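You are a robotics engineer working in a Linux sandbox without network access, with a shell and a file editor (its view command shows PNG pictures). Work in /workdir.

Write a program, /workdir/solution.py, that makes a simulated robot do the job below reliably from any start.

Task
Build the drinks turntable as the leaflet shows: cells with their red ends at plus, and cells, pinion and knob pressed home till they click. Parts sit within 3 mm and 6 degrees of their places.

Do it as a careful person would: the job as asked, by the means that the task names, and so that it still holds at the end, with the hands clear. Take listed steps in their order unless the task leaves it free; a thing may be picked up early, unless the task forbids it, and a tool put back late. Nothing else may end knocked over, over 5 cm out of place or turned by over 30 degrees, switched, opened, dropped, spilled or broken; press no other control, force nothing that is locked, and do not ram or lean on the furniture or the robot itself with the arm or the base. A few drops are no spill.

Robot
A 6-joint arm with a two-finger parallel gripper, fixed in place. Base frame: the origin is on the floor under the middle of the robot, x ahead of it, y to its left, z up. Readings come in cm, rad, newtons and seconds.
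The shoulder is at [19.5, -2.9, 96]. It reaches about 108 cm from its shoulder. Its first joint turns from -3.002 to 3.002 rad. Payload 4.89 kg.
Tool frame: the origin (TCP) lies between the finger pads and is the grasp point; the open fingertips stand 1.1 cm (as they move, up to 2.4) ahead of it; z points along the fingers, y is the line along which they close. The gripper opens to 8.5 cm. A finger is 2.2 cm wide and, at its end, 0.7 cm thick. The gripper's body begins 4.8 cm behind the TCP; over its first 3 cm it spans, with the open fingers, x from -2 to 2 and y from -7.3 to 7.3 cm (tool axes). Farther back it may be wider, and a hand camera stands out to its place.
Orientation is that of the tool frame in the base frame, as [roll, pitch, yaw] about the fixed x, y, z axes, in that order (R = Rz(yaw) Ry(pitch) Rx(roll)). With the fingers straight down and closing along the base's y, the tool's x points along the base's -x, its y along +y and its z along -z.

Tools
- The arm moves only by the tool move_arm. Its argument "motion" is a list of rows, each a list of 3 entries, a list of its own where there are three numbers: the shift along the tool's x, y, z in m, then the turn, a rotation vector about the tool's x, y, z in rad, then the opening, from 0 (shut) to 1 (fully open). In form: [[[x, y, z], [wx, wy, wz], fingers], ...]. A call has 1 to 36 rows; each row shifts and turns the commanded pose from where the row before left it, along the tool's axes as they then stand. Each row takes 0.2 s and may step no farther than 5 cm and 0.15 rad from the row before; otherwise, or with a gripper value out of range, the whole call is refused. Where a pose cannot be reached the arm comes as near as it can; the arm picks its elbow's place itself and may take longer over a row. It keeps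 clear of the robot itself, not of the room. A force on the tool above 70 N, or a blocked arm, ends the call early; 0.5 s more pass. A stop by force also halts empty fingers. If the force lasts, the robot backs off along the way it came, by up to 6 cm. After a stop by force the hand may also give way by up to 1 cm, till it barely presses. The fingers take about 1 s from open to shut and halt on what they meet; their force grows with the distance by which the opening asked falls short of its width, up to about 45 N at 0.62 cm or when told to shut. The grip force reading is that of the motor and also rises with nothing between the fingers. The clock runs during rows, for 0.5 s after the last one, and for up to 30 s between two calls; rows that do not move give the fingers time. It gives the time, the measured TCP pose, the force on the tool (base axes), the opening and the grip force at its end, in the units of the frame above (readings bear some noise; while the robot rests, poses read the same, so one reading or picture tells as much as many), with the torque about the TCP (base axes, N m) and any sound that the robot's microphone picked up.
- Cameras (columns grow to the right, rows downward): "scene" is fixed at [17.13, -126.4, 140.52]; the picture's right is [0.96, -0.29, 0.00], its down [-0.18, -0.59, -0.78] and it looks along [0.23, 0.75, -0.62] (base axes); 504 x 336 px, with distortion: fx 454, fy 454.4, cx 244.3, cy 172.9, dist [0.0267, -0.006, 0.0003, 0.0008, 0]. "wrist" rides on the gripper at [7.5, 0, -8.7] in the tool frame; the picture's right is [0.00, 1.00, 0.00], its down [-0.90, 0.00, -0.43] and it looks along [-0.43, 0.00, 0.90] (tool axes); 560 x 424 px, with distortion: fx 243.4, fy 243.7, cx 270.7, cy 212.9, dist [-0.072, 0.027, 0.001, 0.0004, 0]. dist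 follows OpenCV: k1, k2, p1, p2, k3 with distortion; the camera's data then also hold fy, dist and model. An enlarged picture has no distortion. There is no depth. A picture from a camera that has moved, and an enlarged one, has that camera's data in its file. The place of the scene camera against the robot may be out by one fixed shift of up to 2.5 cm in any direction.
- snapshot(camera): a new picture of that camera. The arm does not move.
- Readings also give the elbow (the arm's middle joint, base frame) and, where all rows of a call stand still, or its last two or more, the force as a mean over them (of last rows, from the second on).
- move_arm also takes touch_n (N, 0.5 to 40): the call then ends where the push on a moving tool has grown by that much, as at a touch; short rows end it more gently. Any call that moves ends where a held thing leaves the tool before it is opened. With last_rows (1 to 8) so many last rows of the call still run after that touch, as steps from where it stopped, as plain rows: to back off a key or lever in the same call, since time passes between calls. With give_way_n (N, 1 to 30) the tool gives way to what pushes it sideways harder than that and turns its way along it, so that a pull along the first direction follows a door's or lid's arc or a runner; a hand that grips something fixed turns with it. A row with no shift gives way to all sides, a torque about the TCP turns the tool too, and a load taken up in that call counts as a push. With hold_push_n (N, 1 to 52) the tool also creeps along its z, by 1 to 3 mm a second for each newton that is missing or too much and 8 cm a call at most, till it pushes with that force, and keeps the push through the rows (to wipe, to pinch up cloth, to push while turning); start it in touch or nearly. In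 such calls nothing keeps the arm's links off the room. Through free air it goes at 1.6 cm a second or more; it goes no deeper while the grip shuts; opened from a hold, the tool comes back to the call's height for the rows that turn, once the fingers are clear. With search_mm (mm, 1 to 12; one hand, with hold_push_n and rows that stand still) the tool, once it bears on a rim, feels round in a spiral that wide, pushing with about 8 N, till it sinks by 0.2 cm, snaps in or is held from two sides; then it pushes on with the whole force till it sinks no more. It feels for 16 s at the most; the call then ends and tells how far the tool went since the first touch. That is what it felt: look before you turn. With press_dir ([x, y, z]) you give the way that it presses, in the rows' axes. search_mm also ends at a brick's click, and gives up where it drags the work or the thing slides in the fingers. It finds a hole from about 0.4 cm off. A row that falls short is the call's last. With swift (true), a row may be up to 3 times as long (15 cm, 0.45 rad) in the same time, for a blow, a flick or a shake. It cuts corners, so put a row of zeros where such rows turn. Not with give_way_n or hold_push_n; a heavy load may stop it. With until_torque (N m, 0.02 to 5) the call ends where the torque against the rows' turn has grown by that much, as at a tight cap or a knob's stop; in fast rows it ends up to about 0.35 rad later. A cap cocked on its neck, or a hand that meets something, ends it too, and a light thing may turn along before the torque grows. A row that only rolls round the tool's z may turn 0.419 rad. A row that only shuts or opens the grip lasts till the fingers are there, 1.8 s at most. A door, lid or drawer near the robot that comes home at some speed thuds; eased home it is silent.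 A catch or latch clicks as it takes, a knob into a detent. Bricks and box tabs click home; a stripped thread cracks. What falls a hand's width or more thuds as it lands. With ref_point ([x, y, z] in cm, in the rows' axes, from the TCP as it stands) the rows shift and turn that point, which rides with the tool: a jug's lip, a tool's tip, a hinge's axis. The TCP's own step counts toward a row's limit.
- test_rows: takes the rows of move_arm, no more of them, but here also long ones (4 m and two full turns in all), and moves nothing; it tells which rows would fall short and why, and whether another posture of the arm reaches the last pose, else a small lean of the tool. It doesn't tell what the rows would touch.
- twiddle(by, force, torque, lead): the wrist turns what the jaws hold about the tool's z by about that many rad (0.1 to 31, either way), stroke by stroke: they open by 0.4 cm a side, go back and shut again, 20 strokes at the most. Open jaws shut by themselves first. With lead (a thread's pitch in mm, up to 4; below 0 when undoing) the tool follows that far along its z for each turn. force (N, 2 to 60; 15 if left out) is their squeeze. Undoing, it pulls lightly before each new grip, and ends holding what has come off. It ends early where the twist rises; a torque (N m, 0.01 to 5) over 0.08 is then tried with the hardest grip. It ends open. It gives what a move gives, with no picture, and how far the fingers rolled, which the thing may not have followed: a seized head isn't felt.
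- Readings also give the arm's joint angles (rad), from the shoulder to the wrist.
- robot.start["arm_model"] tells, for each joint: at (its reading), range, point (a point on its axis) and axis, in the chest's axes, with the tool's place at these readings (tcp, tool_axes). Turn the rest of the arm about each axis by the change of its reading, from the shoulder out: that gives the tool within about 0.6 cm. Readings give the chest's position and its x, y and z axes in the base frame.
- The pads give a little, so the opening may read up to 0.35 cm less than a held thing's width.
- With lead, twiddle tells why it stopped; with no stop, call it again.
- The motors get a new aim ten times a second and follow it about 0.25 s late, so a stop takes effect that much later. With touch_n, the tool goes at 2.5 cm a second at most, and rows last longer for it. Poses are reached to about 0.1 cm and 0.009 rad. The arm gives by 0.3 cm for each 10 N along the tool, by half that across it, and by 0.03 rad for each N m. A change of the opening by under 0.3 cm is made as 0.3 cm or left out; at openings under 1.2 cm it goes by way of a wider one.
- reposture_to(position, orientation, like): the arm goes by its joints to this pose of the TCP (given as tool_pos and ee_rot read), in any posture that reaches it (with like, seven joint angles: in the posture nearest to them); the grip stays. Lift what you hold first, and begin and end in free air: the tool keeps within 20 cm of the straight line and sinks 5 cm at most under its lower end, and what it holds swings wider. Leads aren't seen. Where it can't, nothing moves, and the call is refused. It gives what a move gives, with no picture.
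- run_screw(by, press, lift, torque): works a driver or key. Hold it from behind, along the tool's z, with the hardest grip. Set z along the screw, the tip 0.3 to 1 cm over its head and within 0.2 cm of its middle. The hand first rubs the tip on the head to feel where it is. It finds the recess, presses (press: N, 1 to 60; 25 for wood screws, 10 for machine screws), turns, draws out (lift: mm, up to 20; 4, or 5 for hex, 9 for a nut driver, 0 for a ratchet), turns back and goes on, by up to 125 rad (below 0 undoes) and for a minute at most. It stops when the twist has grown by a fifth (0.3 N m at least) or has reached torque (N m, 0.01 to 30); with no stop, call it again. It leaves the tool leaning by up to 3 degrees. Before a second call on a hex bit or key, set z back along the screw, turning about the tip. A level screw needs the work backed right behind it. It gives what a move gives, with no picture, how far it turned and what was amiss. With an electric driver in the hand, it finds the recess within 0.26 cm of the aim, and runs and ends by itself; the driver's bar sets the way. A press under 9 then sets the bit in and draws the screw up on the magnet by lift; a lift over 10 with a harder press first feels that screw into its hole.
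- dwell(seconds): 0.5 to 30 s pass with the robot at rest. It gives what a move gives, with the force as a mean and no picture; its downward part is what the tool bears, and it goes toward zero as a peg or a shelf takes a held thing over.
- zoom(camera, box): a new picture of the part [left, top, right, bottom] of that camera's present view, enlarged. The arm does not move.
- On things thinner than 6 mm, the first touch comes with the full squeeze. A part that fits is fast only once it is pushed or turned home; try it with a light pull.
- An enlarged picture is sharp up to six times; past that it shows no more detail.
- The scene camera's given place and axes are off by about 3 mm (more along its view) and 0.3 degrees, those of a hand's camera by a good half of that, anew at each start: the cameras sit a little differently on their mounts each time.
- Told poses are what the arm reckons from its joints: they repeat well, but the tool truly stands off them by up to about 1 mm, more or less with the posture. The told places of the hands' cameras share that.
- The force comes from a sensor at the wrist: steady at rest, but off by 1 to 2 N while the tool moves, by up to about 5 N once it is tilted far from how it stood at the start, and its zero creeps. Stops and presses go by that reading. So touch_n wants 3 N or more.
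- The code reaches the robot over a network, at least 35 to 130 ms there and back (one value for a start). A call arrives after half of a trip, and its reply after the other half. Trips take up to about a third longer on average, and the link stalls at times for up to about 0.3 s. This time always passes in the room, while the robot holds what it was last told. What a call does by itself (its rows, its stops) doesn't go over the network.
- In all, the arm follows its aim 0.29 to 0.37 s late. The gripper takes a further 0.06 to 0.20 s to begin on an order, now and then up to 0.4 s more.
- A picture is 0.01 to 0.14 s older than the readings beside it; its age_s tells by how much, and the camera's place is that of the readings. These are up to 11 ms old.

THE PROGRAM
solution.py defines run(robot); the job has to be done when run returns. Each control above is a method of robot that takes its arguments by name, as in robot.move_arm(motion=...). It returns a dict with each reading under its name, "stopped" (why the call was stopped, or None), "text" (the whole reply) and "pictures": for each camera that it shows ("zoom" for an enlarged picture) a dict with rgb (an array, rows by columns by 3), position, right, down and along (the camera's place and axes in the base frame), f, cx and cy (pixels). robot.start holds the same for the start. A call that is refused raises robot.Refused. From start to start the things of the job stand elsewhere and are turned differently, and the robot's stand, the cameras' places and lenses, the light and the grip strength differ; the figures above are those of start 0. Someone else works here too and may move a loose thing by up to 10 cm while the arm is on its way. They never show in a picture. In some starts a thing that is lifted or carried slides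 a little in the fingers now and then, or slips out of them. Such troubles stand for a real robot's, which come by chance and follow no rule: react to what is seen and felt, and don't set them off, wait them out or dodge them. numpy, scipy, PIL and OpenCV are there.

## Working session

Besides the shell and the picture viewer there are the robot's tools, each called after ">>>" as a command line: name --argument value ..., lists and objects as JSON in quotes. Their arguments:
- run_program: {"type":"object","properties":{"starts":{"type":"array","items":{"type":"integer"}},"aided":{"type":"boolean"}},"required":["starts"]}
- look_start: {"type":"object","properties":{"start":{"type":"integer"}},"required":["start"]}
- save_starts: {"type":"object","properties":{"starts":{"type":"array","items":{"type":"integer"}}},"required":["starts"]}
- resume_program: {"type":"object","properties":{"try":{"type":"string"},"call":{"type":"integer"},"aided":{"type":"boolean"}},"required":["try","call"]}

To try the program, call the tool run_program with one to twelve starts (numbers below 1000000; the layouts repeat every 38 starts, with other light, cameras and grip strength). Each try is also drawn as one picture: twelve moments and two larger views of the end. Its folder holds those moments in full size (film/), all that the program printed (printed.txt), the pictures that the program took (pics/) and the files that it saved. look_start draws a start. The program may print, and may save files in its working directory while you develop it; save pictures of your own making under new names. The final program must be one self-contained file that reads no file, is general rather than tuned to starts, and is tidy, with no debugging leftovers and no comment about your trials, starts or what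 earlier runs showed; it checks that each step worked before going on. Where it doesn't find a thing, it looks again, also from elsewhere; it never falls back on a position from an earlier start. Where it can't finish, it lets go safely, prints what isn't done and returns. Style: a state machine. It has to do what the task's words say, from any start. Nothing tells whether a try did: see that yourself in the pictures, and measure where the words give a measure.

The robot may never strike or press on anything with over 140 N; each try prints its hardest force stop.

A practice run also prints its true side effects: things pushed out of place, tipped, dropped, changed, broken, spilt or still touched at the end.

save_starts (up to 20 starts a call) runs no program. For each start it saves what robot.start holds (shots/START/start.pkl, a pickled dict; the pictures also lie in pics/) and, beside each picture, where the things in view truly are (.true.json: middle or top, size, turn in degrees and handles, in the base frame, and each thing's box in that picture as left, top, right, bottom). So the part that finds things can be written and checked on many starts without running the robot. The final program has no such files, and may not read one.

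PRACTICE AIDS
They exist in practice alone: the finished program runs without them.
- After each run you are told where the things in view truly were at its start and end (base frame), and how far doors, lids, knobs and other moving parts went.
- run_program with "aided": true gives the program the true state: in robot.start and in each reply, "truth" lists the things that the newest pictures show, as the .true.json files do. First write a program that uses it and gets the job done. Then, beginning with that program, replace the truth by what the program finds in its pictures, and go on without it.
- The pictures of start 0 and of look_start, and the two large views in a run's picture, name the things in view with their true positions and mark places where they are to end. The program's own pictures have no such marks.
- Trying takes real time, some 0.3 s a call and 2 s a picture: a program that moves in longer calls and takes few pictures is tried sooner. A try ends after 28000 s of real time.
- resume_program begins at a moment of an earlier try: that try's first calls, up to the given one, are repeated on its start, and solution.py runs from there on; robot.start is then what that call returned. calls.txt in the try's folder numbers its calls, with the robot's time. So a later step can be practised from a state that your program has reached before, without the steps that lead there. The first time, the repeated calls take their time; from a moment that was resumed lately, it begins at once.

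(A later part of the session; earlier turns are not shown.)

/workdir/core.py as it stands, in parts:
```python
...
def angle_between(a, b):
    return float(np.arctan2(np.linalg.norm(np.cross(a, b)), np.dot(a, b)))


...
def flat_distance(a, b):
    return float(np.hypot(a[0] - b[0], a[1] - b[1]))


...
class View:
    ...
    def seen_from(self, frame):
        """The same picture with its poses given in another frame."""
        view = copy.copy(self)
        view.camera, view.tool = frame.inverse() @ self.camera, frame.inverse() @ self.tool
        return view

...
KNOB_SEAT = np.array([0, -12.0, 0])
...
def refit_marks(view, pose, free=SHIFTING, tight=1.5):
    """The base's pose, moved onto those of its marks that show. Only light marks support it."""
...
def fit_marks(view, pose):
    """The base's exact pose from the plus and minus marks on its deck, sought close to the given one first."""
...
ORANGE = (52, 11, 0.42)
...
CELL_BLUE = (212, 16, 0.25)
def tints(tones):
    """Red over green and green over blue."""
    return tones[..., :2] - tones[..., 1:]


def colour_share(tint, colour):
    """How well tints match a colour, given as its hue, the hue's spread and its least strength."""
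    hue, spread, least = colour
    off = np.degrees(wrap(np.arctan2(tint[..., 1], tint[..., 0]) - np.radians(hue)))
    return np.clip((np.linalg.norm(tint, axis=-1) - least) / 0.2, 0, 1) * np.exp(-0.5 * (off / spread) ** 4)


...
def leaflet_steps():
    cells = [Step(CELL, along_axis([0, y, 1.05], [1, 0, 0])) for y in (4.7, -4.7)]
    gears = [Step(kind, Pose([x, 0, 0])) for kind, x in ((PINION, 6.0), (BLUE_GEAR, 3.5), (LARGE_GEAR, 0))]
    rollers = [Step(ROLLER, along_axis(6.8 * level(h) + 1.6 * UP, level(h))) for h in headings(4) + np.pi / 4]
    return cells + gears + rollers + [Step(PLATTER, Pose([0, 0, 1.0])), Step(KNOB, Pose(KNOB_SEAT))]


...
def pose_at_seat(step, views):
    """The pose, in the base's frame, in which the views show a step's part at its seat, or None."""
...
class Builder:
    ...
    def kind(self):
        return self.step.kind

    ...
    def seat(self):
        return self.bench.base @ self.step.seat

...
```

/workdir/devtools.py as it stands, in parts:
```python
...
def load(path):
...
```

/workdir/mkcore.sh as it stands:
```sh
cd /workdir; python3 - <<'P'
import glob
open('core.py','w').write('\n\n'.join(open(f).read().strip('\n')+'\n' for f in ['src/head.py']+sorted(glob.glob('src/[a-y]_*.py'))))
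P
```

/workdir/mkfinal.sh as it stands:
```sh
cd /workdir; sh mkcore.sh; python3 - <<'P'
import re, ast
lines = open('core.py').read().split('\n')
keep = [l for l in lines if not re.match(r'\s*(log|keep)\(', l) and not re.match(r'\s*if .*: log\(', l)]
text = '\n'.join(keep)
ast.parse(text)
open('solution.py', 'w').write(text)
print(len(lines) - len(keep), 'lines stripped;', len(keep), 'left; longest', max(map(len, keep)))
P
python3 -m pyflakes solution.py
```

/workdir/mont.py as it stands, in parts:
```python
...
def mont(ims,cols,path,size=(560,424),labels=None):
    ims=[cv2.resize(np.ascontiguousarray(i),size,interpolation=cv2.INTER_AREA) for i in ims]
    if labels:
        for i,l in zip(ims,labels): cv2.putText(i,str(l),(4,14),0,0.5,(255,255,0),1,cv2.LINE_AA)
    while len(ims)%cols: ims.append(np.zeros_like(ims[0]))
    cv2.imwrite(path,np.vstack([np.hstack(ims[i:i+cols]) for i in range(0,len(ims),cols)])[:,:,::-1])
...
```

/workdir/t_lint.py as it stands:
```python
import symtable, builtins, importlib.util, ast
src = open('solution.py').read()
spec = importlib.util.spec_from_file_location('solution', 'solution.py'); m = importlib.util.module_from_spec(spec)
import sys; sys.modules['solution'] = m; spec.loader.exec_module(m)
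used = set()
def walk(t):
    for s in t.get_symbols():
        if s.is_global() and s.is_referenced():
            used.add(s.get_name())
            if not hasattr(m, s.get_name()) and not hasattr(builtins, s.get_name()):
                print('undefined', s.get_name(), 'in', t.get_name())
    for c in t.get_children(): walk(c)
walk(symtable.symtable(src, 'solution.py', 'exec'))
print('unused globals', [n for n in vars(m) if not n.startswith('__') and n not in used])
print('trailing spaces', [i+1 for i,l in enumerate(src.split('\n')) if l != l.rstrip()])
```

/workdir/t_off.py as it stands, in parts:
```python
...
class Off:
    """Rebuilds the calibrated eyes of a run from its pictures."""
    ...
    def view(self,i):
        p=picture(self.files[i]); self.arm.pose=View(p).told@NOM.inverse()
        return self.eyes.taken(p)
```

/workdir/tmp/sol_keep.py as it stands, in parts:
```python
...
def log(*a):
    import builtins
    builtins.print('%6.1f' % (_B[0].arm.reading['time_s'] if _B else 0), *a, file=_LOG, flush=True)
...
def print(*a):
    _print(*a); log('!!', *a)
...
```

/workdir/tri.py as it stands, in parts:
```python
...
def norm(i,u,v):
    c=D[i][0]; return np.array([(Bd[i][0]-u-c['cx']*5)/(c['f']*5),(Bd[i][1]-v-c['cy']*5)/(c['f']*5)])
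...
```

View /workdir/tmp/m.png

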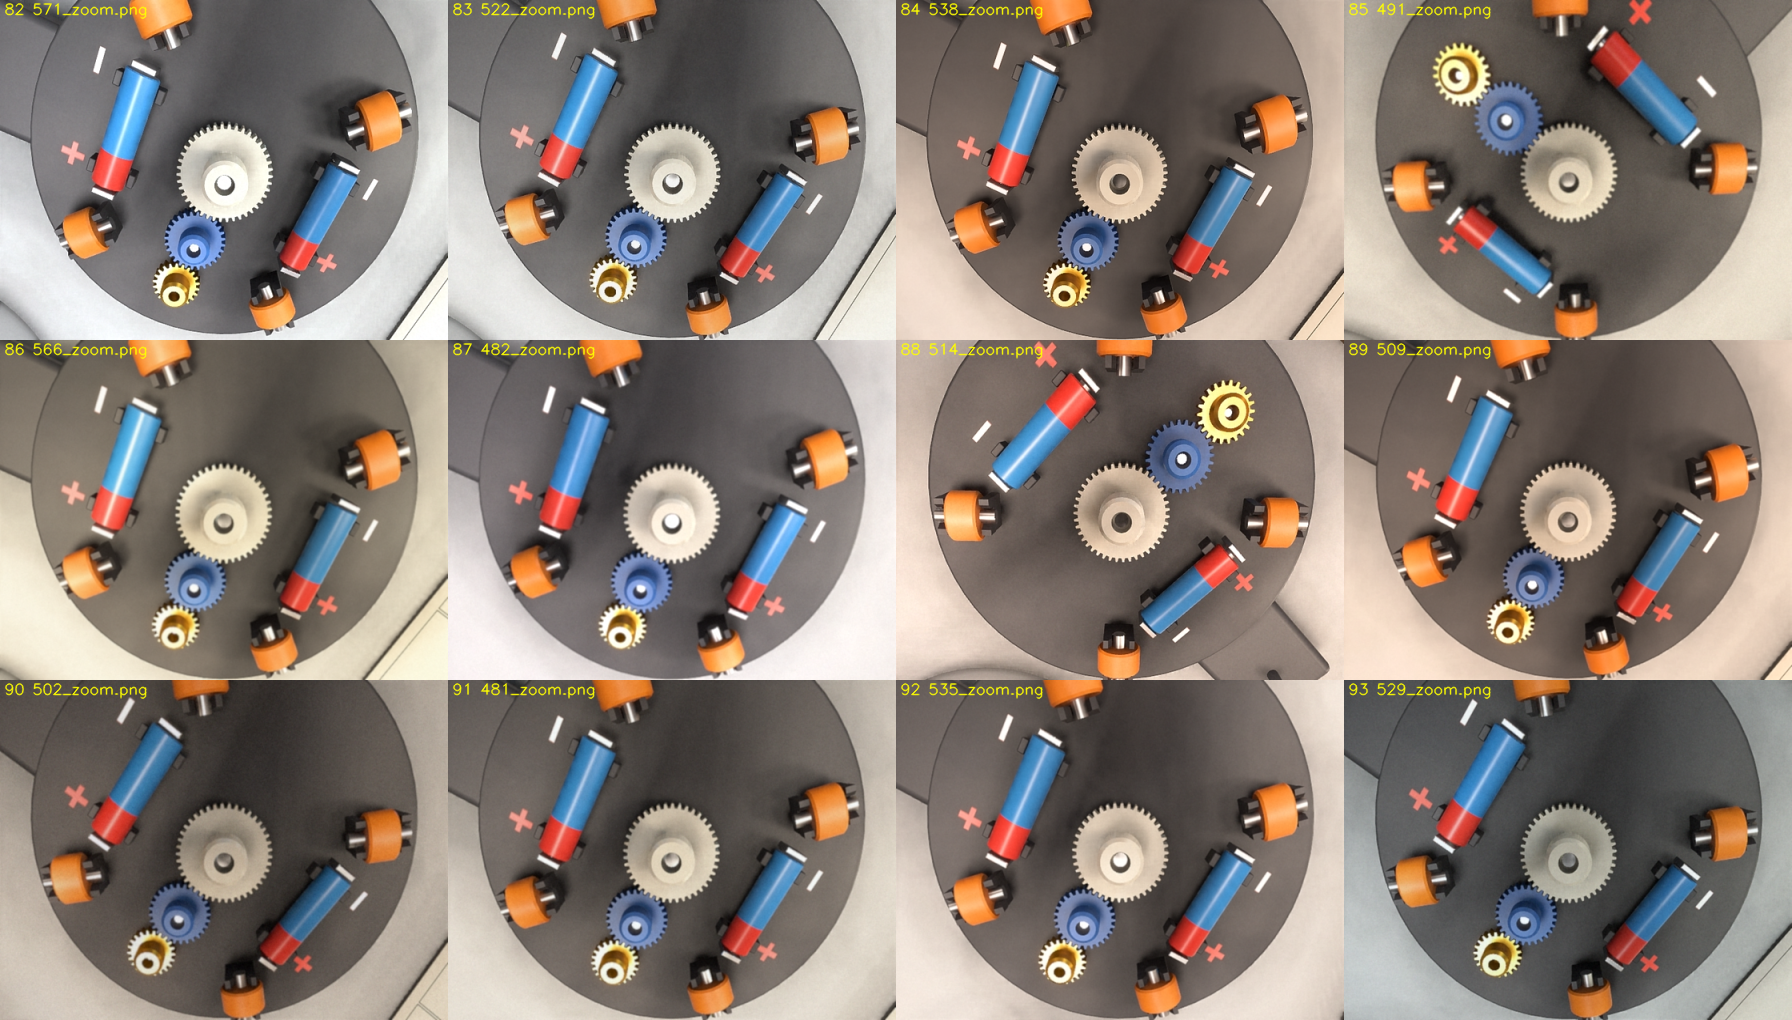

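```bash
cd /workdir; cp solution.py solution_038.py; sh mkfinal.sh 2>&1 | head -1; python3 t_lint.py | grep -v "in top"; diff solution_038.py solution.py
```

```text
28 lines stripped; 2491 left; longest 117
unused globals ['run']
trailing spaces []
748,751c748,751
<     """The base's exact pose from the plus and minus marks on its deck."""
<     shifts, sight = grid([0, 0, 0], 0.6, 0.06).reshape(-1, 3), unit(view.camera.p - pose.p)
<     fit = Fit(pose, 0.0, 0)
<     for lift in (0, 0.5, -0.5, 1.0, -1.0):
---
>     """The base's exact pose from the plus and minus marks on its deck, sought close to the given one first."""
>     fit, sight = Fit(pose, 0.0, 0), unit(view.camera.p - pose.p)
>     for slack, lift in ((0.6, 0), (1.5, 0), (1.5, 0.6), (1.5, -0.6), (0.6, 1.2), (0.6, -1.2)):
>         shifts = grid([0, 0, 0], slack, 0.06).reshape(-1, 3)
1479c1479,1480
<         return [Pose(ground)]
---
>         teeth = self.shape.teeth
>         return [flat_pose(ground, spin) for spin in (headings(4) / teeth[0] if teeth else [0])]
1961c1962
<     slid = (pose for pose in slide_outline(views[0], shape.plain_outline, guesses, 1.0)
---
>     slid = (pose for pose in slide_outline(views[0], shape.outline if single else shape.plain_outline, guesses, 1.0)
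1990c1991
<         if fit.support < 0.6 or fit.count < 50:
---
>         if fit.support < SURE_FIT or fit.count < 50:
```

>>> run_program --starts '[94,95,96,97,98,99,100,101,102,103,104,105]'

```text
start 94: the program ran to its end; ended at 763 s after 569 calls; force stops 0; side effects: none; picture: runs/039_start94/film.png
truly, at the start (base frame, cm): turntable base middle [43.5, -69.8, 76.4], turned -99.0 degrees; large gear middle [29.3, -50.4, 75.2], turned 75.0 degrees; blue gear middle [23.3, -56.0, 75.0], turned -26.0 degrees; orange roller middle [37.2, -54.0, 75.5], turned -180.0 degrees; orange roller middle [42.6, -54.0, 75.5], turned 0.0 degrees; orange roller middle [48.4, -54.0, 75.5], turned -180.0 degrees; orange roller middle [54.0, -54.0, 75.5], turned -180.0 degrees; turntable platter middle [47.3, -94.7, 75.6], turned 68.0 degrees; brass pinion middle [23.8, -60.9, 75.0], turned -170.0 degrees; speed knob middle [27.1, -74.0, 75.0], turned 105.0 degrees; battery cell middle [44.6, -44.2, 75.2], turned -72.0 degrees; battery cell middle [64.2, -49.3, 74.7], turned 149.0 degrees
truly, at the end (base frame, cm): turntable base middle [43.5, -69.8, 76.4], turned -99.0 degrees; turntable platter middle [46.0, -70.3, 79.4], turned 99.0 degrees; speed knob middle [34.2, -68.4, 77.8], turned 150.0 degrees; parts board middle [45.5, -50.0, 74.3], turned -90.0 degrees; leaflet middle [71.2, -75.1, 87.3], turned -90.0 degrees
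truly, parts that move: carton inner wall turns from 90 (shut) to 0 (open) degrees: 0 at the start, 0 to 0 on the way, 0 at the end; carton wall top turns from 90 (shut) to 0 (open) degrees: 0 at the start, 0 to 0 on the way, 0 at the end; carton front wall turns from 90 (shut) to 0 (open) degrees: -0 at the start, -0 to -0 on the way, -0 at the end; carton right front ear turns from 90 (shut) to 0 (open) degrees: 0 at the start, 0 to 0 on the way, 0 at the end; carton left front ear turns from 90 (shut) to 0 (open) degrees: 0 at the start, 0 to 0 on the way, 0 at the end
cell: it has to be laid down anew
The turntable is built.

start 95: the program ran to its end; ended at 759 s after 557 calls; force stops 0; side effects: none; picture: runs/039_start95/film.png
truly, at the start (base frame, cm): turntable base middle [45.4, -63.3, 76.4], turned -92.0 degrees; large gear middle [27.3, -51.5, 75.2], turned -175.0 degrees; blue gear middle [31.2, -80.7, 75.0], turned 90.0 degrees; orange roller middle [34.4, -47.5, 75.5], turned -178.0 degrees; orange roller middle [39.8, -47.3, 75.5], turned 2.0 degrees; orange roller middle [45.5, -47.1, 75.5], turned -178.0 degrees; orange roller middle [51.1, -46.9, 75.5], turned -178.0 degrees; turntable platter middle [46.9, -91.7, 75.6], turned 81.0 degrees; brass pinion middle [28.6, -59.2, 75.0], turned 60.0 degrees; speed knob middle [30.7, -76.0, 75.0], turned -33.0 degrees; battery cell middle [27.2, -44.3, 74.7], turned -55.0 degrees; battery cell middle [45.3, -41.8, 75.3], turned -167.0 degrees
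truly, at the end (base frame, cm): turntable base middle [45.4, -63.3, 76.4], turned -93.0 degrees; turntable platter middle [48.0, -63.6, 79.4], turned 70.0 degrees; speed knob middle [36.0, -62.9, 77.8], turned 22.0 degrees; parts board middle [42.6, -43.2, 74.3], turned -88.0 degrees; leaflet middle [71.9, -68.9, 87.3], turned -90.0 degrees
truly, parts that move: carton inner wall turns from 90 (shut) to 0 (open) degrees: 0 at the start, 0 to 0 on the way, 0 at the end; carton wall top turns from 90 (shut) to 0 (open) degrees: 0 at the start, 0 to 0 on the way, 0 at the end; carton right front ear turns from 90 (shut) to 0 (open) degrees: 0 at the start, 0 to 0 on the way, 0 at the end; carton front wall turns from 90 (shut) to 0 (open) degrees: -0 at the start, -0 to -0 on the way, -0 at the end; carton left front ear turns from 90 (shut) to 0 (open) degrees: 0 at the start, 0 to 0 on the way, 0 at the end
pinion: it no longer lies where it was seen
The turntable is built.

start 96: the program ran to its end; ended at 706 s after 541 calls; force stops 0; side effects: none; picture: runs/039_start96/film.png
truly, at the start (base frame, cm): turntable base middle [57.5, -58.6, 76.4], turned -88.0 degrees; large gear middle [35.2, -36.2, 75.2], turned 164.0 degrees; blue gear middle [36.7, -54.3, 75.0], turned -72.0 degrees; orange roller middle [45.8, -42.5, 75.5], turned 178.0 degrees; orange roller middle [51.3, -42.7, 75.5], turned -2.0 degrees; orange roller middle [57.0, -42.8, 75.5], turned 178.0 degrees; orange roller middle [62.6, -43.0, 75.5], turned 178.0 degrees; turntable platter middle [57.4, -81.7, 75.6], turned -176.0 degrees; brass pinion middle [37.0, -62.0, 75.0], turned 21.0 degrees; speed knob middle [39.5, -68.4, 75.0], turned -138.0 degrees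; battery cell middle [44.9, -36.5, 75.2], turned -17.0 degrees; battery cell middle [62.9, -39.0, 75.2], turned 0.0 degrees; carton right side middle [56.6, -9.1, 74.1], turned to 0.0 degrees (shut 90.0, open 0.0); yellow tin middle [64.5, -11.5, 75.3], turned -90.0 degrees; carton right back ear middle [56.5, 0.1, 74.1], turned to 0.0 degrees (shut 90.0, open 0.0); carton right front ear middle [56.5, -18.6, 74.1], turned to 0.0 degrees (shut 90.0, open 0.0)
truly, at the end (base frame, cm): turntable base middle [57.5, -58.6, 76.4], turned -88.0 degrees; turntable platter middle [60.2, -58.7, 79.4], turned 178.0 degrees; speed knob middle [48.1, -58.9, 77.8], turned -92.0 degrees; leaflet middle [81.8, -62.6, 87.3], turned -91.0 degrees; parts board middle [54.3, -38.8, 74.3], turned -92.0 degrees
truly, parts that move: carton right side turns from 90 (shut) to 0 (open) degrees: 0 at the start, 0 to 0 on the way, 0 at the end; carton right back ear turns from 90 (shut) to 0 (open) degrees: 0 at the start, 0 to 0 on the way, 0 at the end; carton right front ear turns from 90 (shut) to 0 (open) degrees: 0 at the start, 0 to 0 on the way, 0 at the end; carton inner wall turns from 90 (shut) to 0 (open) degrees: 0 at the start, 0 to 0 on the way, 0 at the end; carton wall top turns from 90 (shut) to 0 (open) degrees: 0 at the start, 0 to 0 on the way, 0 at the end; carton front wall turns from 90 (shut) to 0 (open) degrees: -0 at the start, -0 to -0 on the way, -0 at the end; carton left front ear turns from 90 (shut) to 0 (open) degrees: 0 at the start, 0 to 0 on the way, 0 at the end
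The turntable is built.

start 97: the program ran to its end; ended at 769 s after 582 calls; force stops 0; side effects: none; picture: runs/039_start97/film.png
truly, at the start (base frame, cm): turntable base middle [45.0, 65.0, 76.4], turned 9.0 degrees; large gear middle [27.4, 44.3, 75.2], turned 169.0 degrees; blue gear middle [66.5, 44.5, 75.0], turned 112.0 degrees; orange roller middle [30.3, 52.5, 75.5], turned -90.0 degrees; orange roller middle [30.3, 58.0, 75.5], turned 90.0 degrees; orange roller middle [30.2, 63.7, 75.5], turned -90.0 degrees; orange roller middle [30.2, 69.3, 75.5], turned -90.0 degrees; turntable platter middle [71.3, 59.9, 75.6], turned -92.0 degrees; brass pinion middle [39.0, 43.7, 75.0], turned -104.0 degrees; speed knob middle [49.6, 46.8, 75.0], turned 118.0 degrees; battery cell middle [21.3, 55.3, 75.4], turned 121.0 degrees; battery cell middle [18.5, 60.2, 75.1], turned -166.0 degrees; carton left side middle [-5.8, 46.4, 74.1], turned to 0.0 degrees (shut 90.0, open 0.0); carton left front ear middle [3.6, 46.5, 74.1], turned to 0.0 degrees (shut 90.0, open 0.0); carton left back ear middle [-15.1, 46.5, 74.1], turned to 0.0 degrees (shut 90.0, open 0.0); carton middle [-5.8, 56.5, 74.1], turned 90.0 degrees
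truly, at the end (base frame, cm): turntable base middle [45.0, 65.0, 76.4], turned 9.0 degrees; turntable platter middle [44.6, 67.5, 79.4], turned -87.0 degrees; speed knob middle [46.5, 55.7, 77.8], turned 172.0 degrees; parts board middle [26.2, 60.9, 74.3], turned 0.0 degrees; leaflet middle [54.7, 94.6, 87.3], turned 10.0 degrees
truly, parts that move: carton left side turns from 90 (shut) to 0 (open) degrees: 0 at the start, 0 to 0 on the way, 0 at the end; carton left front ear turns from 90 (shut) to 0 (open) degrees: 0 at the start, 0 to 0 on the way, -0 at the end; carton left back ear turns from 90 (shut) to 0 (open) degrees: 0 at the start, 0 to 0 on the way, 0 at the end; carton inner wall turns from 90 (shut) to 0 (open) degrees: 0 at the start, 0 to 0 on the way, 0 at the end; carton wall top turns from 90 (shut) to 0 (open) degrees: 0 at the start, 0 to 0 on the way, 0 at the end; carton front wall turns from 90 (shut) to 0 (open) degrees: -0 at the start, -0 to -0 on the way, -0 at the end; carton right front ear turns from 90 (shut) to 0 (open) degrees: 0 at the start, 0 to 0 on the way, -0 at the end
The turntable is built.

start 98: the program ran to its end; ended at 705 s after 531 calls; force stops 0; side effects: none; picture: runs/039_start98/film.png
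truly, at the start (base frame, cm): turntable base middle [43.9, -64.5, 76.4], turned -90.0 degrees; large gear middle [29.6, -40.0, 75.2], turned 31.0 degrees; blue gear middle [26.6, -60.2, 75.0], turned -136.0 degrees; orange roller middle [37.2, -49.0, 75.5], turned -180.0 degrees; orange roller middle [42.6, -49.0, 75.5], turned 0.0 degrees; orange roller middle [48.4, -49.0, 75.5], turned -180.0 degrees; orange roller middle [54.0, -49.0, 75.5], turned -180.0 degrees; turntable platter middle [47.6, -88.7, 75.6], turned 166.0 degrees; brass pinion middle [23.1, -66.7, 75.0], turned -11.0 degrees; speed knob middle [25.7, -76.4, 75.0], turned -11.0 degrees; battery cell middle [40.0, -36.9, 74.7], turned 176.0 degrees; battery cell middle [59.4, -39.1, 74.7], turned 129.0 degrees; carton right side middle [46.6, -14.2, 74.1], turned to 0.0 degrees (shut 90.0, open 0.0); yellow tin middle [54.5, -16.5, 75.3], turned -90.0 degrees; carton right back ear middle [46.5, -4.9, 74.1], turned to 0.0 degrees (shut 90.0, open 0.0); purple flask middle [54.5, -3.0, 75.3], turned 0.0 degrees
truly, at the end (base frame, cm): turntable base middle [43.9, -64.5, 76.4], turned -90.0 degrees; turntable platter middle [46.6, -64.4, 79.4], turned -179.0 degrees; speed knob middle [34.5, -64.5, 77.8], turned 34.0 degrees; parts board middle [45.5, -45.0, 74.3], turned -90.0 degrees; leaflet middle [73.6, -73.6, 87.3], turned -79.0 degrees
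truly, parts that move: carton right side turns from 90 (shut) to 0 (open) degrees: 0 at the start, 0 to 0 on the way, 0 at the end; carton right back ear turns from 90 (shut) to 0 (open) degrees: 0 at the start, 0 to 0 on the way, 0 at the end; carton inner wall turns from 90 (shut) to 0 (open) degrees: 0 at the start, 0 to 0 on the way, 0 at the end; carton wall top turns from 90 (shut) to 0 (open) degrees: 0 at the start, 0 to 0 on the way, 0 at the end; carton front wall turns from 90 (shut) to 0 (open) degrees: -0 at the start, -0 to -0 on the way, -0 at the end; carton right front ear turns from 90 (shut) to 0 (open) degrees: 0 at the start, 0 to 0 on the way, 0 at the end; carton left front ear turns from 90 (shut) to 0 (open) degrees: 0 at the start, 0 to 0 on the way, 0 at the end
The turntable is built.

start 99: the program ran to its end; ended at 697 s after 535 calls; force stops 0; side effects: none; picture: runs/039_start99/film.png
truly, at the start (base frame, cm): turntable base middle [59.8, 55.5, 76.4], turned -1.0 degrees; large gear middle [41.6, 36.5, 75.2], turned 17.0 degrees; blue gear middle [53.4, 36.8, 75.0], turned 66.0 degrees; orange roller middle [42.7, 47.8, 75.5], turned -99.0 degrees; orange roller middle [43.6, 53.1, 75.5], turned 81.0 degrees; orange roller middle [44.6, 58.8, 75.5], turned -99.0 degrees; orange roller middle [45.5, 64.3, 75.5], turned -99.0 degrees; turntable platter middle [81.7, 52.9, 75.6], turned -174.0 degrees; brass pinion middle [47.2, 36.5, 75.0], turned 143.0 degrees; speed knob middle [64.3, 35.1, 75.0], turned 92.0 degrees; battery cell middle [36.6, 59.7, 75.2], turned -6.0 degrees; battery cell middle [27.9, 69.4, 74.7], turned 97.0 degrees; parts board middle [40.2, 56.6, 74.3], turned -9.0 degrees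; carton inner wall middle [18.0, 46.5, 74.1], turned to 0.0 degrees (shut 90.0, open 0.0); carton wall top middle [15.8, 46.5, 74.1], turned to 0.0 degrees (shut 90.0, open 0.0); carton front wall middle [13.5, 46.5, 74.1], turned to -0.0 degrees (shut 90.0, open 0.0)
truly, at the end (base frame, cm): turntable base middle [59.8, 55.5, 76.4], turned -1.0 degrees; turntable platter middle [59.9, 58.2, 79.4], turned -171.0 degrees; speed knob middle [59.7, 46.1, 77.8], turned 151.0 degrees; parts board middle [40.2, 56.7, 74.3], turned -9.0 degrees; leaflet middle [59.5, 84.8, 87.3], turned 9.0 degrees; snow screen middle [100.5, 42.1, 75.1], turned 0.0 degrees; snow drawer middle [100.5, 60.0, 76.6], turned 0.0 degrees
truly, parts that move: carton inner wall turns from 90 (shut) to 0 (open) degrees: 0 at the start, 0 to 0 on the way, 0 at the end; carton wall top turns from 90 (shut) to 0 (open) degrees: 0 at the start, 0 to 0 on the way, 0 at the end; carton front wall turns from 90 (shut) to 0 (open) degrees: -0 at the start, -0 to -0 on the way, -0 at the end; carton left front ear turns from 90 (shut) to 0 (open) degrees: 0 at the start, 0 to 0 on the way, 0 at the end; carton right front ear turns from 90 (shut) to 0 (open) degrees: 0 at the start, 0 to 0 on the way, 0 at the end
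The turntable is built.

start 100: the program ran to its end; ended at 782 s after 598 calls; force stops 0; side effects: none; picture: runs/039_start100/film.png
truly, at the start (base frame, cm): turntable base middle [46.5, -60.2, 76.4], turned -88.0 degrees; large gear middle [26.5, -40.7, 75.2], turned 7.0 degrees; blue gear middle [30.7, -56.7, 75.0], turned -3.0 degrees; orange roller middle [35.7, -45.2, 75.5], turned 178.0 degrees; orange roller middle [41.2, -45.4, 75.5], turned -2.0 degrees; orange roller middle [46.9, -45.6, 75.5], turned 178.0 degrees; orange roller middle [52.5, -45.7, 75.5], turned 178.0 degrees; turntable platter middle [43.7, -85.2, 75.6], turned 13.0 degrees; brass pinion middle [26.1, -46.7, 75.0], turned -110.0 degrees; battery cell middle [51.1, -32.3, 74.7], turned 180.0 degrees; battery cell middle [65.5, -37.2, 74.7], turned 9.0 degrees; carton inner wall middle [36.5, -22.9, 74.1], turned to 0.0 degrees (shut 90.0, open 0.0); carton wall top middle [36.5, -20.7, 74.1], turned to 0.0 degrees (shut 90.0, open 0.0); carton right front ear middle [46.5, -18.6, 74.1], turned to 0.0 degrees (shut 90.0, open 0.0); carton front wall middle [36.5, -18.5, 74.1], turned to -0.0 degrees (shut 90.0, open 0.0); parts board middle [44.2, -41.5, 74.3], turned -92.0 degrees
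truly, at the end (base frame, cm): turntable base middle [46.5, -60.2, 76.4], turned -88.0 degrees; turntable platter middle [49.1, -60.2, 79.4], turned 12.0 degrees; speed knob middle [37.1, -60.4, 77.8], turned 146.0 degrees; parts board middle [44.3, -41.5, 74.3], turned -92.0 degrees; leaflet middle [71.9, -62.5, 87.3], turned -90.0 degrees
truly, parts that move: carton inner wall turns from 90 (shut) to 0 (open) degrees: 0 at the start, 0 to 0 on the way, 0 at the end; carton wall top turns from 90 (shut) to 0 (open) degrees: 0 at the start, 0 to 0 on the way, 0 at the end; carton right front ear turns from 90 (shut) to 0 (open) degrees: 0 at the start, 0 to 0 on the way, 0 at the end; carton front wall turns from 90 (shut) to 0 (open) degrees: -0 at the start, -0 to -0 on the way, -0 at the end; carton left front ear turns from 90 (shut) to 0 (open) degrees: 0 at the start, 0 to 0 on the way, 0 at the end
cell: it has to be laid down anew
The turntable is built.

start 101: the program ran to its end; ended at 738 s after 546 calls; force stops 0; side effects: none; picture: runs/039_start101/film.png
truly, at the start (base frame, cm): turntable base middle [65.2, 57.4, 76.4], turned -5.0 degrees; large gear middle [38.6, 38.4, 75.2], turned 172.0 degrees; blue gear middle [63.2, 38.8, 75.0], turned -61.0 degrees; orange roller middle [49.3, 45.7, 75.5], turned -91.0 degrees; orange roller middle [49.4, 51.1, 75.5], turned 89.0 degrees; orange roller middle [49.5, 56.9, 75.5], turned -91.0 degrees; orange roller middle [49.6, 62.5, 75.5], turned -91.0 degrees; turntable platter middle [90.7, 52.1, 75.6], turned -115.0 degrees; brass pinion middle [70.8, 42.2, 75.0], turned -99.0 degrees; speed knob middle [80.2, 36.2, 75.0], turned -134.0 degrees; battery cell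 middle [42.5, 48.7, 75.2], turned -1.0 degrees; battery cell middle [44.0, 62.3, 75.3], turned -130.0 degrees
truly, at the end (base frame, cm): turntable base middle [65.2, 57.4, 76.4], turned -5.0 degrees; turntable platter middle [65.5, 60.0, 79.4], turned -105.0 degrees; speed knob middle [64.5, 48.1, 77.8], turned -74.0 degrees; parts board middle [45.4, 54.1, 74.3], turned -1.0 degrees; leaflet middle [65.8, 83.3, 87.3], turned 5.0 degrees
truly, parts that move: carton inner wall turns from 90 (shut) to 0 (open) degrees: 0 at the start, 0 to 0 on the way, 0 at the end; carton wall top turns from 90 (shut) to 0 (open) degrees: 0 at the start, 0 to 0 on the way, 0 at the end; carton front wall turns from 90 (shut) to 0 (open) degrees: -0 at the start, -0 to -0 on the way, -0 at the end; carton right front ear turns from 90 (shut) to 0 (open) degrees: 0 at the start, 0 to 0 on the way, 0 at the end; carton left front ear turns from 90 (shut) to 0 (open) degrees: 0 at the start, 0 to 0 on the way, 0 at the end
The turntable is built.

start 102: the program ran to its end; ended at 750 s after 563 calls; force stops 0; side effects: none; picture: runs/039_start102/film.png
truly, at the start (base frame, cm): turntable base middle [46.9, -66.4, 76.4], turned -90.0 degrees; large gear middle [28.3, -58.9, 75.2], turned -102.0 degrees; blue gear middle [26.1, -44.3, 75.0], turned 115.0 degrees; orange roller middle [38.7, -51.5, 75.5], turned -180.0 degrees; orange roller middle [44.2, -51.5, 75.5], turned 0.0 degrees; orange roller middle [49.9, -51.4, 75.5], turned -180.0 degrees; orange roller middle [55.5, -51.4, 75.5], turned -180.0 degrees; turntable platter middle [46.0, -90.9, 75.6], turned -135.0 degrees; brass pinion middle [25.0, -74.1, 75.0], turned 0.0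 degrees; speed knob middle [29.6, -81.4, 75.0], turned 175.0 degrees; battery cell middle [40.0, -41.5, 75.2], turned -156.0 degrees; battery cell middle [46.6, -43.4, 75.2], turned -107.0 degrees; leaflet middle [71.9, -10.5, 87.3], turned -90.0 degrees; yellow tin middle [54.5, -16.5, 75.3], turned -90.0 degrees; purple flask middle [54.5, -3.0, 75.3], turned 0.0 degrees; carton right side middle [46.6, -14.2, 74.1], turned to 0.0 degrees (shut 90.0, open 0.0)
truly, at the end (base frame, cm): turntable base middle [46.9, -66.4, 76.4], turned -90.0 degrees; turntable platter middle [49.5, -66.3, 79.4], turned -135.0 degrees; speed knob middle [37.5, -66.4, 77.8], turned -125.0 degrees; parts board middle [47.0, -47.4, 74.3], turned -90.0 degrees; leaflet middle [73.9, -70.0, 87.3], turned -83.0 degrees
truly, parts that move: carton right side turns from 90 (shut) to 0 (open) degrees: 0 at the start, 0 to 0 on the way, 0 at the end; carton inner wall turns from 90 (shut) to 0 (open) degrees: 0 at the start, 0 to 0 on the way, 0 at the end; carton wall top turns from 90 (shut) to 0 (open) degrees: 0 at the start, 0 to 0 on the way, 0 at the end; carton right front ear turns from 90 (shut) to 0 (open) degrees: 0 at the start, 0 to 0 on the way, 0 at the end; carton front wall turns from 90 (shut) to 0 (open) degrees: -0 at the start, -0 to -0 on the way, -0 at the end; carton left front ear turns from 90 (shut) to 0 (open) degrees: 0 at the start, 0 to 0 on the way, 0 at the end
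large gear: it no longer lies where it was seen
The turntable is built.

start 103: the program ran to its end; ended at 753 s after 572 calls; force stops 0; side effects: none; picture: runs/039_start103/film.png
truly, at the start (base frame, cm): turntable base middle [56.4, -62.7, 76.4], turned -77.0 degrees; large gear middle [39.3, -46.5, 75.2], turned -62.0 degrees; blue gear middle [33.3, -56.2, 75.0], turned 31.0 degrees; orange roller middle [48.6, -47.0, 75.5], turned -175.0 degrees; orange roller middle [54.0, -46.5, 75.5], turned 5.0 degrees; orange roller middle [59.7, -45.9, 75.5], turned -175.0 degrees; orange roller middle [65.3, -45.4, 75.5], turned -175.0 degrees; turntable platter middle [58.4, -86.2, 75.6], turned -12.0 degrees; brass pinion middle [38.0, -61.2, 75.0], turned 145.0 degrees; speed knob middle [39.4, -65.8, 75.0], turned 120.0 degrees; battery cell middle [53.4, -39.4, 75.3], turned 33.0 degrees; battery cell middle [72.1, -45.1, 74.7], turned -90.0 degrees; parts board middle [56.5, -42.2, 74.3], turned -85.0 degrees; carton inner wall middle [46.5, -22.9, 74.1], turned to 0.0 degrees (shut 90.0, open 0.0); carton left front ear middle [36.5, -18.6, 74.1], turned to 0.0 degrees (shut 90.0, open 0.0)
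truly, at the end (base frame, cm): turntable base middle [56.4, -62.7, 76.4], turned -77.0 degrees; turntable platter middle [58.9, -62.1, 79.4], turned -12.0 degrees; speed knob middle [47.3, -64.8, 77.8], turned 166.0 degrees; parts board middle [56.5, -42.2, 74.3], turned -85.0 degrees; leaflet middle [85.1, -69.5, 87.3], turned -82.0 degrees; snow screen middle [42.2, -105.5, 75.1], turned -90.0 degrees; snow drawer middle [60.0, -105.5, 76.6], turned -90.0 degrees
truly, parts that move: carton inner wall turns from 90 (shut) to 0 (open) degrees: 0 at the start, 0 to 0 on the way, 0 at the end; carton left front ear turns from 90 (shut) to 0 (open) degrees: 0 at the start, 0 to 0 on the way, 0 at the end; carton wall top turns from 90 (shut) to 0 (open) degrees: 0 at the start, 0 to 0 on the way, 0 at the end; carton right front ear turns from 90 (shut) to 0 (open) degrees: 0 at the start, 0 to 0 on the way, 0 at the end; carton front wall turns from 90 (shut) to 0 (open) degrees: -0 at the start, -0 to -0 on the way, -0 at the end
platter: it no longer lies where it was seen
The turntable is built.

start 104: the program ran to its end; ended at 705 s after 544 calls; force stops 0; side effects: none; picture: runs/039_start104/film.png
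truly, at the start (base frame, cm): turntable base middle [54.7, -58.1, 76.4], turned -95.0 degrees; large gear middle [38.0, -30.6, 75.2], turned -135.0 degrees; blue gear middle [34.5, -42.1, 75.0], turned -112.0 degrees; orange roller middle [49.4, -41.4, 75.5], turned -170.0 degrees; orange roller middle [54.8, -40.4, 75.5], turned 10.0 degrees; orange roller middle [60.4, -39.4, 75.5], turned -170.0 degrees; orange roller middle [65.9, -38.4, 75.5], turned -170.0 degrees; turntable platter middle [48.5, -82.1, 75.6], turned -62.0 degrees; brass pinion middle [34.6, -54.4, 75.0], turned 60.0 degrees; speed knob middle [38.8, -59.3, 75.0], turned 19.0 degrees; battery cell middle [40.1, -40.1, 74.7], turned -52.0 degrees; battery cell middle [59.3, -34.5, 75.3], turned -152.0 degrees; carton inner wall middle [46.5, -17.9, 74.1], turned to 0.0 degrees (shut 90.0, open 0.0); carton left front ear middle [36.5, -13.6, 74.1], turned to 0.0 degrees (shut 90.0, open 0.0); carton wall top middle [46.5, -15.7, 74.1], turned to 0.0 degrees (shut 90.0, open 0.0); parts board middle [56.9, -36.0, 74.3], turned -80.0 degrees
truly, at the end (base frame, cm): turntable base middle [54.7, -58.1, 76.4], turned -95.0 degrees; turntable platter middle [57.4, -58.3, 79.4], turned -63.0 degrees; speed knob middle [45.3, -57.2, 77.8], turned 50.0 degrees; parts board middle [56.9, -36.0, 74.3], turned -80.0 degrees; leaflet middle [82.9, -50.1, 87.3], turned -83.0 degrees
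truly, parts that move: carton inner wall turns from 90 (shut) to 0 (open) degrees: 0 at the start, 0 to 0 on the way, 0 at the end; carton left front ear turns from 90 (shut) to 0 (open) degrees: 0 at the start, 0 to 0 on the way, 0 at the end; carton wall top turns from 90 (shut) to 0 (open) degrees: 0 at the start, 0 to 0 on the way, 0 at the end; carton front wall turns from 90 (shut) to 0 (open) degrees: -0 at the start, -0 to -0 on the way, -0 at the end; carton right front ear turns from 90 (shut) to 0 (open) degrees: 0 at the start, 0 to 0 on the way, 0 at the end
The turntable is built.

start 105: the program ran to its end; ended at 761 s after 558 calls; force stops 0; side effects: none; picture: runs/039_start105/film.png
truly, at the start (base frame, cm): turntable base middle [55.8, -53.7, 76.4], turned -86.0 degrees; large gear middle [35.0, -32.6, 75.2], turned 13.0 degrees; blue gear middle [40.2, -65.3, 75.0], turned -95.0 degrees; orange roller middle [45.9, -38.9, 75.5], turned -177.0 degrees; orange roller middle [51.4, -38.6, 75.5], turned 3.0 degrees; orange roller middle [57.1, -38.3, 75.5], turned -177.0 degrees; orange roller middle [62.7, -38.0, 75.5], turned -177.0 degrees; turntable platter middle [49.7, -79.7, 75.6], turned 78.0 degrees; brass pinion middle [38.9, -60.5, 75.0], turned 23.0 degrees; speed knob middle [33.0, -75.1, 75.0], turned -97.0 degrees; battery cell middle [39.3, -44.8, 74.7], turned -68.0 degrees; battery cell middle [55.1, -32.3, 75.2], turned -11.0 degrees; carton left front ear middle [36.5, -13.6, 74.1], turned to 0.0 degrees (shut 90.0, open 0.0)
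truly, at the end (base frame, cm): turntable base middle [55.8, -53.7, 76.4], turned -86.0 degrees; turntable platter middle [58.3, -53.6, 79.4], turned 75.0 degrees; speed knob middle [46.4, -54.3, 77.8], turned -51.0 degrees; leaflet middle [79.4, -60.4, 87.3], turned -90.0 degrees; parts board middle [54.1, -34.5, 74.3], turned -87.0 degrees
truly, parts that move: carton left front ear turns from 90 (shut) to 0 (open) degrees: 0 at the start, 0 to 0 on the way, 0 at the end; carton inner wall turns from 90 (shut) to 0 (open) degrees: 0 at the start, 0 to 0 on the way, 0 at the end; carton wall top turns from 90 (shut) to 0 (open) degrees: 0 at the start, 0 to 0 on the way, 0 at the end; carton right front ear turns from 90 (shut) to 0 (open) degrees: 0 at the start, 0 to 0 on the way, 0 at the end; carton front wall turns from 90 (shut) to 0 (open) degrees: -0 at the start, -0 to -0 on the way, -0 at the end
blue gear: it no longer lies where it was seen
The turntable is built.
```

```bash
cd /workdir; python3 - <<'P'
from t_off import *
import glob
ends={94:((43.5,-69.8),-99,(46.0,-70.3),(34.2,-68.4)),95:((45.4,-63.3),-93,(48.0,-63.6),(36.0,-62.9)),96:((57.5,-58.6),-88,(60.2,-58.7),(48.1,-58.9)),
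97:((45.0,65.0),9,(44.6,67.5),(46.5,55.7)),98:((43.9,-64.5),-90,(46.6,-64.4),(34.5,-64.5)),99:((59.8,55.5),-1,(59.9,58.2),(59.7,46.1)),
100:((46.5,-60.2),-88,(49.1,-60.2),(37.1,-60.4)),101:((65.2,57.4),-5,(65.5,60.0),(64.5,48.1)),102:((46.9,-66.4),-90,(49.5,-66.3),(37.5,-66.4)),
103:((56.4,-62.7),-77,(58.9,-62.1),(47.3,-64.8)),104:((54.7,-58.1),-95,(57.4,-58.3),(45.3,-57.2)),105:((55.8,-53.7),-86,(58.3,-53.6),(46.4,-54.3))}
ims=[];lab=[];last=[]
steps=leaflet_steps()[:9]
for s,(m,y,pl,kn) in ends.items():
    o=Off(f'039_start{s}',[*m,76.4],y)
    found=[]
    for i,f in enumerate(o.files):
        j=json.load(open(f+'.json'))
        if f.endswith('zoom') and 450<j['f']<750 and j['position'][2]>92:
            im=np.array(Image.open(f+'.png').convert('RGB')); t=tints(np.log(im.astype(np.float32)+10))
            if colour_share(t,CELL_BLUE).sum()>1500 and colour_share(t,ORANGE).sum()>500: found.append((i,im))
    (a,im),(b,_)=found[-2:]
    ims.append(im); lab.append(str(s))
    base=fit_marks(o.view(a),o.true).pose; base2=refit_marks(o.view(b),base).pose
    miss=[];tilt=[]
    for k,st in enumerate(steps):
        p=pose_at_seat.__globals__; p['log']=p['keep']=lambda *x:None
        q=pose_at_seat(st,[o.view(a+1+k).seen_from(base),o.view(b+1+k).seen_from(base2)])
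        miss.append(np.linalg.norm(q(st.kind.shape.middle)-st.seat(st.kind.shape.middle)) if q else np.nan); tilt.append(np.degrees(angle_between(q.axis,st.seat.axis)) if q else np.nan)
    print(s,'platter %.2f knob %.2f'%(flat_distance(o.true.p,pl),flat_distance(o.true(KNOB_SEAT),kn)),'inner',np.round(miss,2),'tilt max %.1f'%max(tilt))
    last.append(np.array(Image.open(f'runs/039_start{s}/film.png').convert('RGB'))[600:,:640])
mont(ims,4,'tmp/m.png',(448,340),lab); mont(last,4,'tmp/m2.png',(480,300),lab)
P
```

```text
94 platter 0.12 knob 0.07 inner [0.03 0.08 0.03 0.04 0.06 0.07 0.07 0.03 0.09] tilt max 1.2
95 platter 0.16 knob 0.09 inner [0.04 0.03 0.03 0.02 0.02 0.06 0.03 0.07 0.09] tilt max 1.9
96 platter 0.22 knob 0.03 inner [0.07 0.04 0.02 0.04 0.02 0.07 0.06 0.04 0.04] tilt max 0.7
97 platter 0.07 knob 0.03 inner [0.06 0.07 0.03 0.06 0.04 0.06 0.06 0.08 0.09] tilt max 1.1
98 platter 0.14 knob 0.00 inner [0.03 0.01 0.02 0.04 0.03 0.09 0.05 0.03 0.06] tilt max 1.7
99 platter 0.11 knob 0.06 inner [0.06 0.06 0.03 0.08 0.06 0.09 0.07 0.06 0.04] tilt max 0.8
100 platter 0.09 knob 0.13 inner [0.16 0.05 0.07 0.04 0.04 0.01 0.03 0.09 0.04] tilt max 0.9
101 platter 0.07 knob 0.14 inner [0.11 0.07 0.05 0.04 0.04 0.05 0.04 0.09 0.05] tilt max 0.6
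102 platter 0.10 knob 0.00 inner [0.04 0.05 0.06 0.07 0.06 0.09 0.03 0.06 0.09] tilt max 2.3
103 platter 0.04 knob 0.06 inner [0.11 0.05 0.06 0.03 0.04 0.03 0.06 0.06 0.05] tilt max 2.3
104 platter 0.11 knob 0.09 inner [0.1  0.02 0.02 0.04 0.03 0.07 0.07 0.04 0.06] tilt max 1.1
105 platter 0.12 knob 0.06 inner [0.04 0.01 0.03 0.09 0.04 0.06 0.07 0.09 0.09] tilt max 1.9
```

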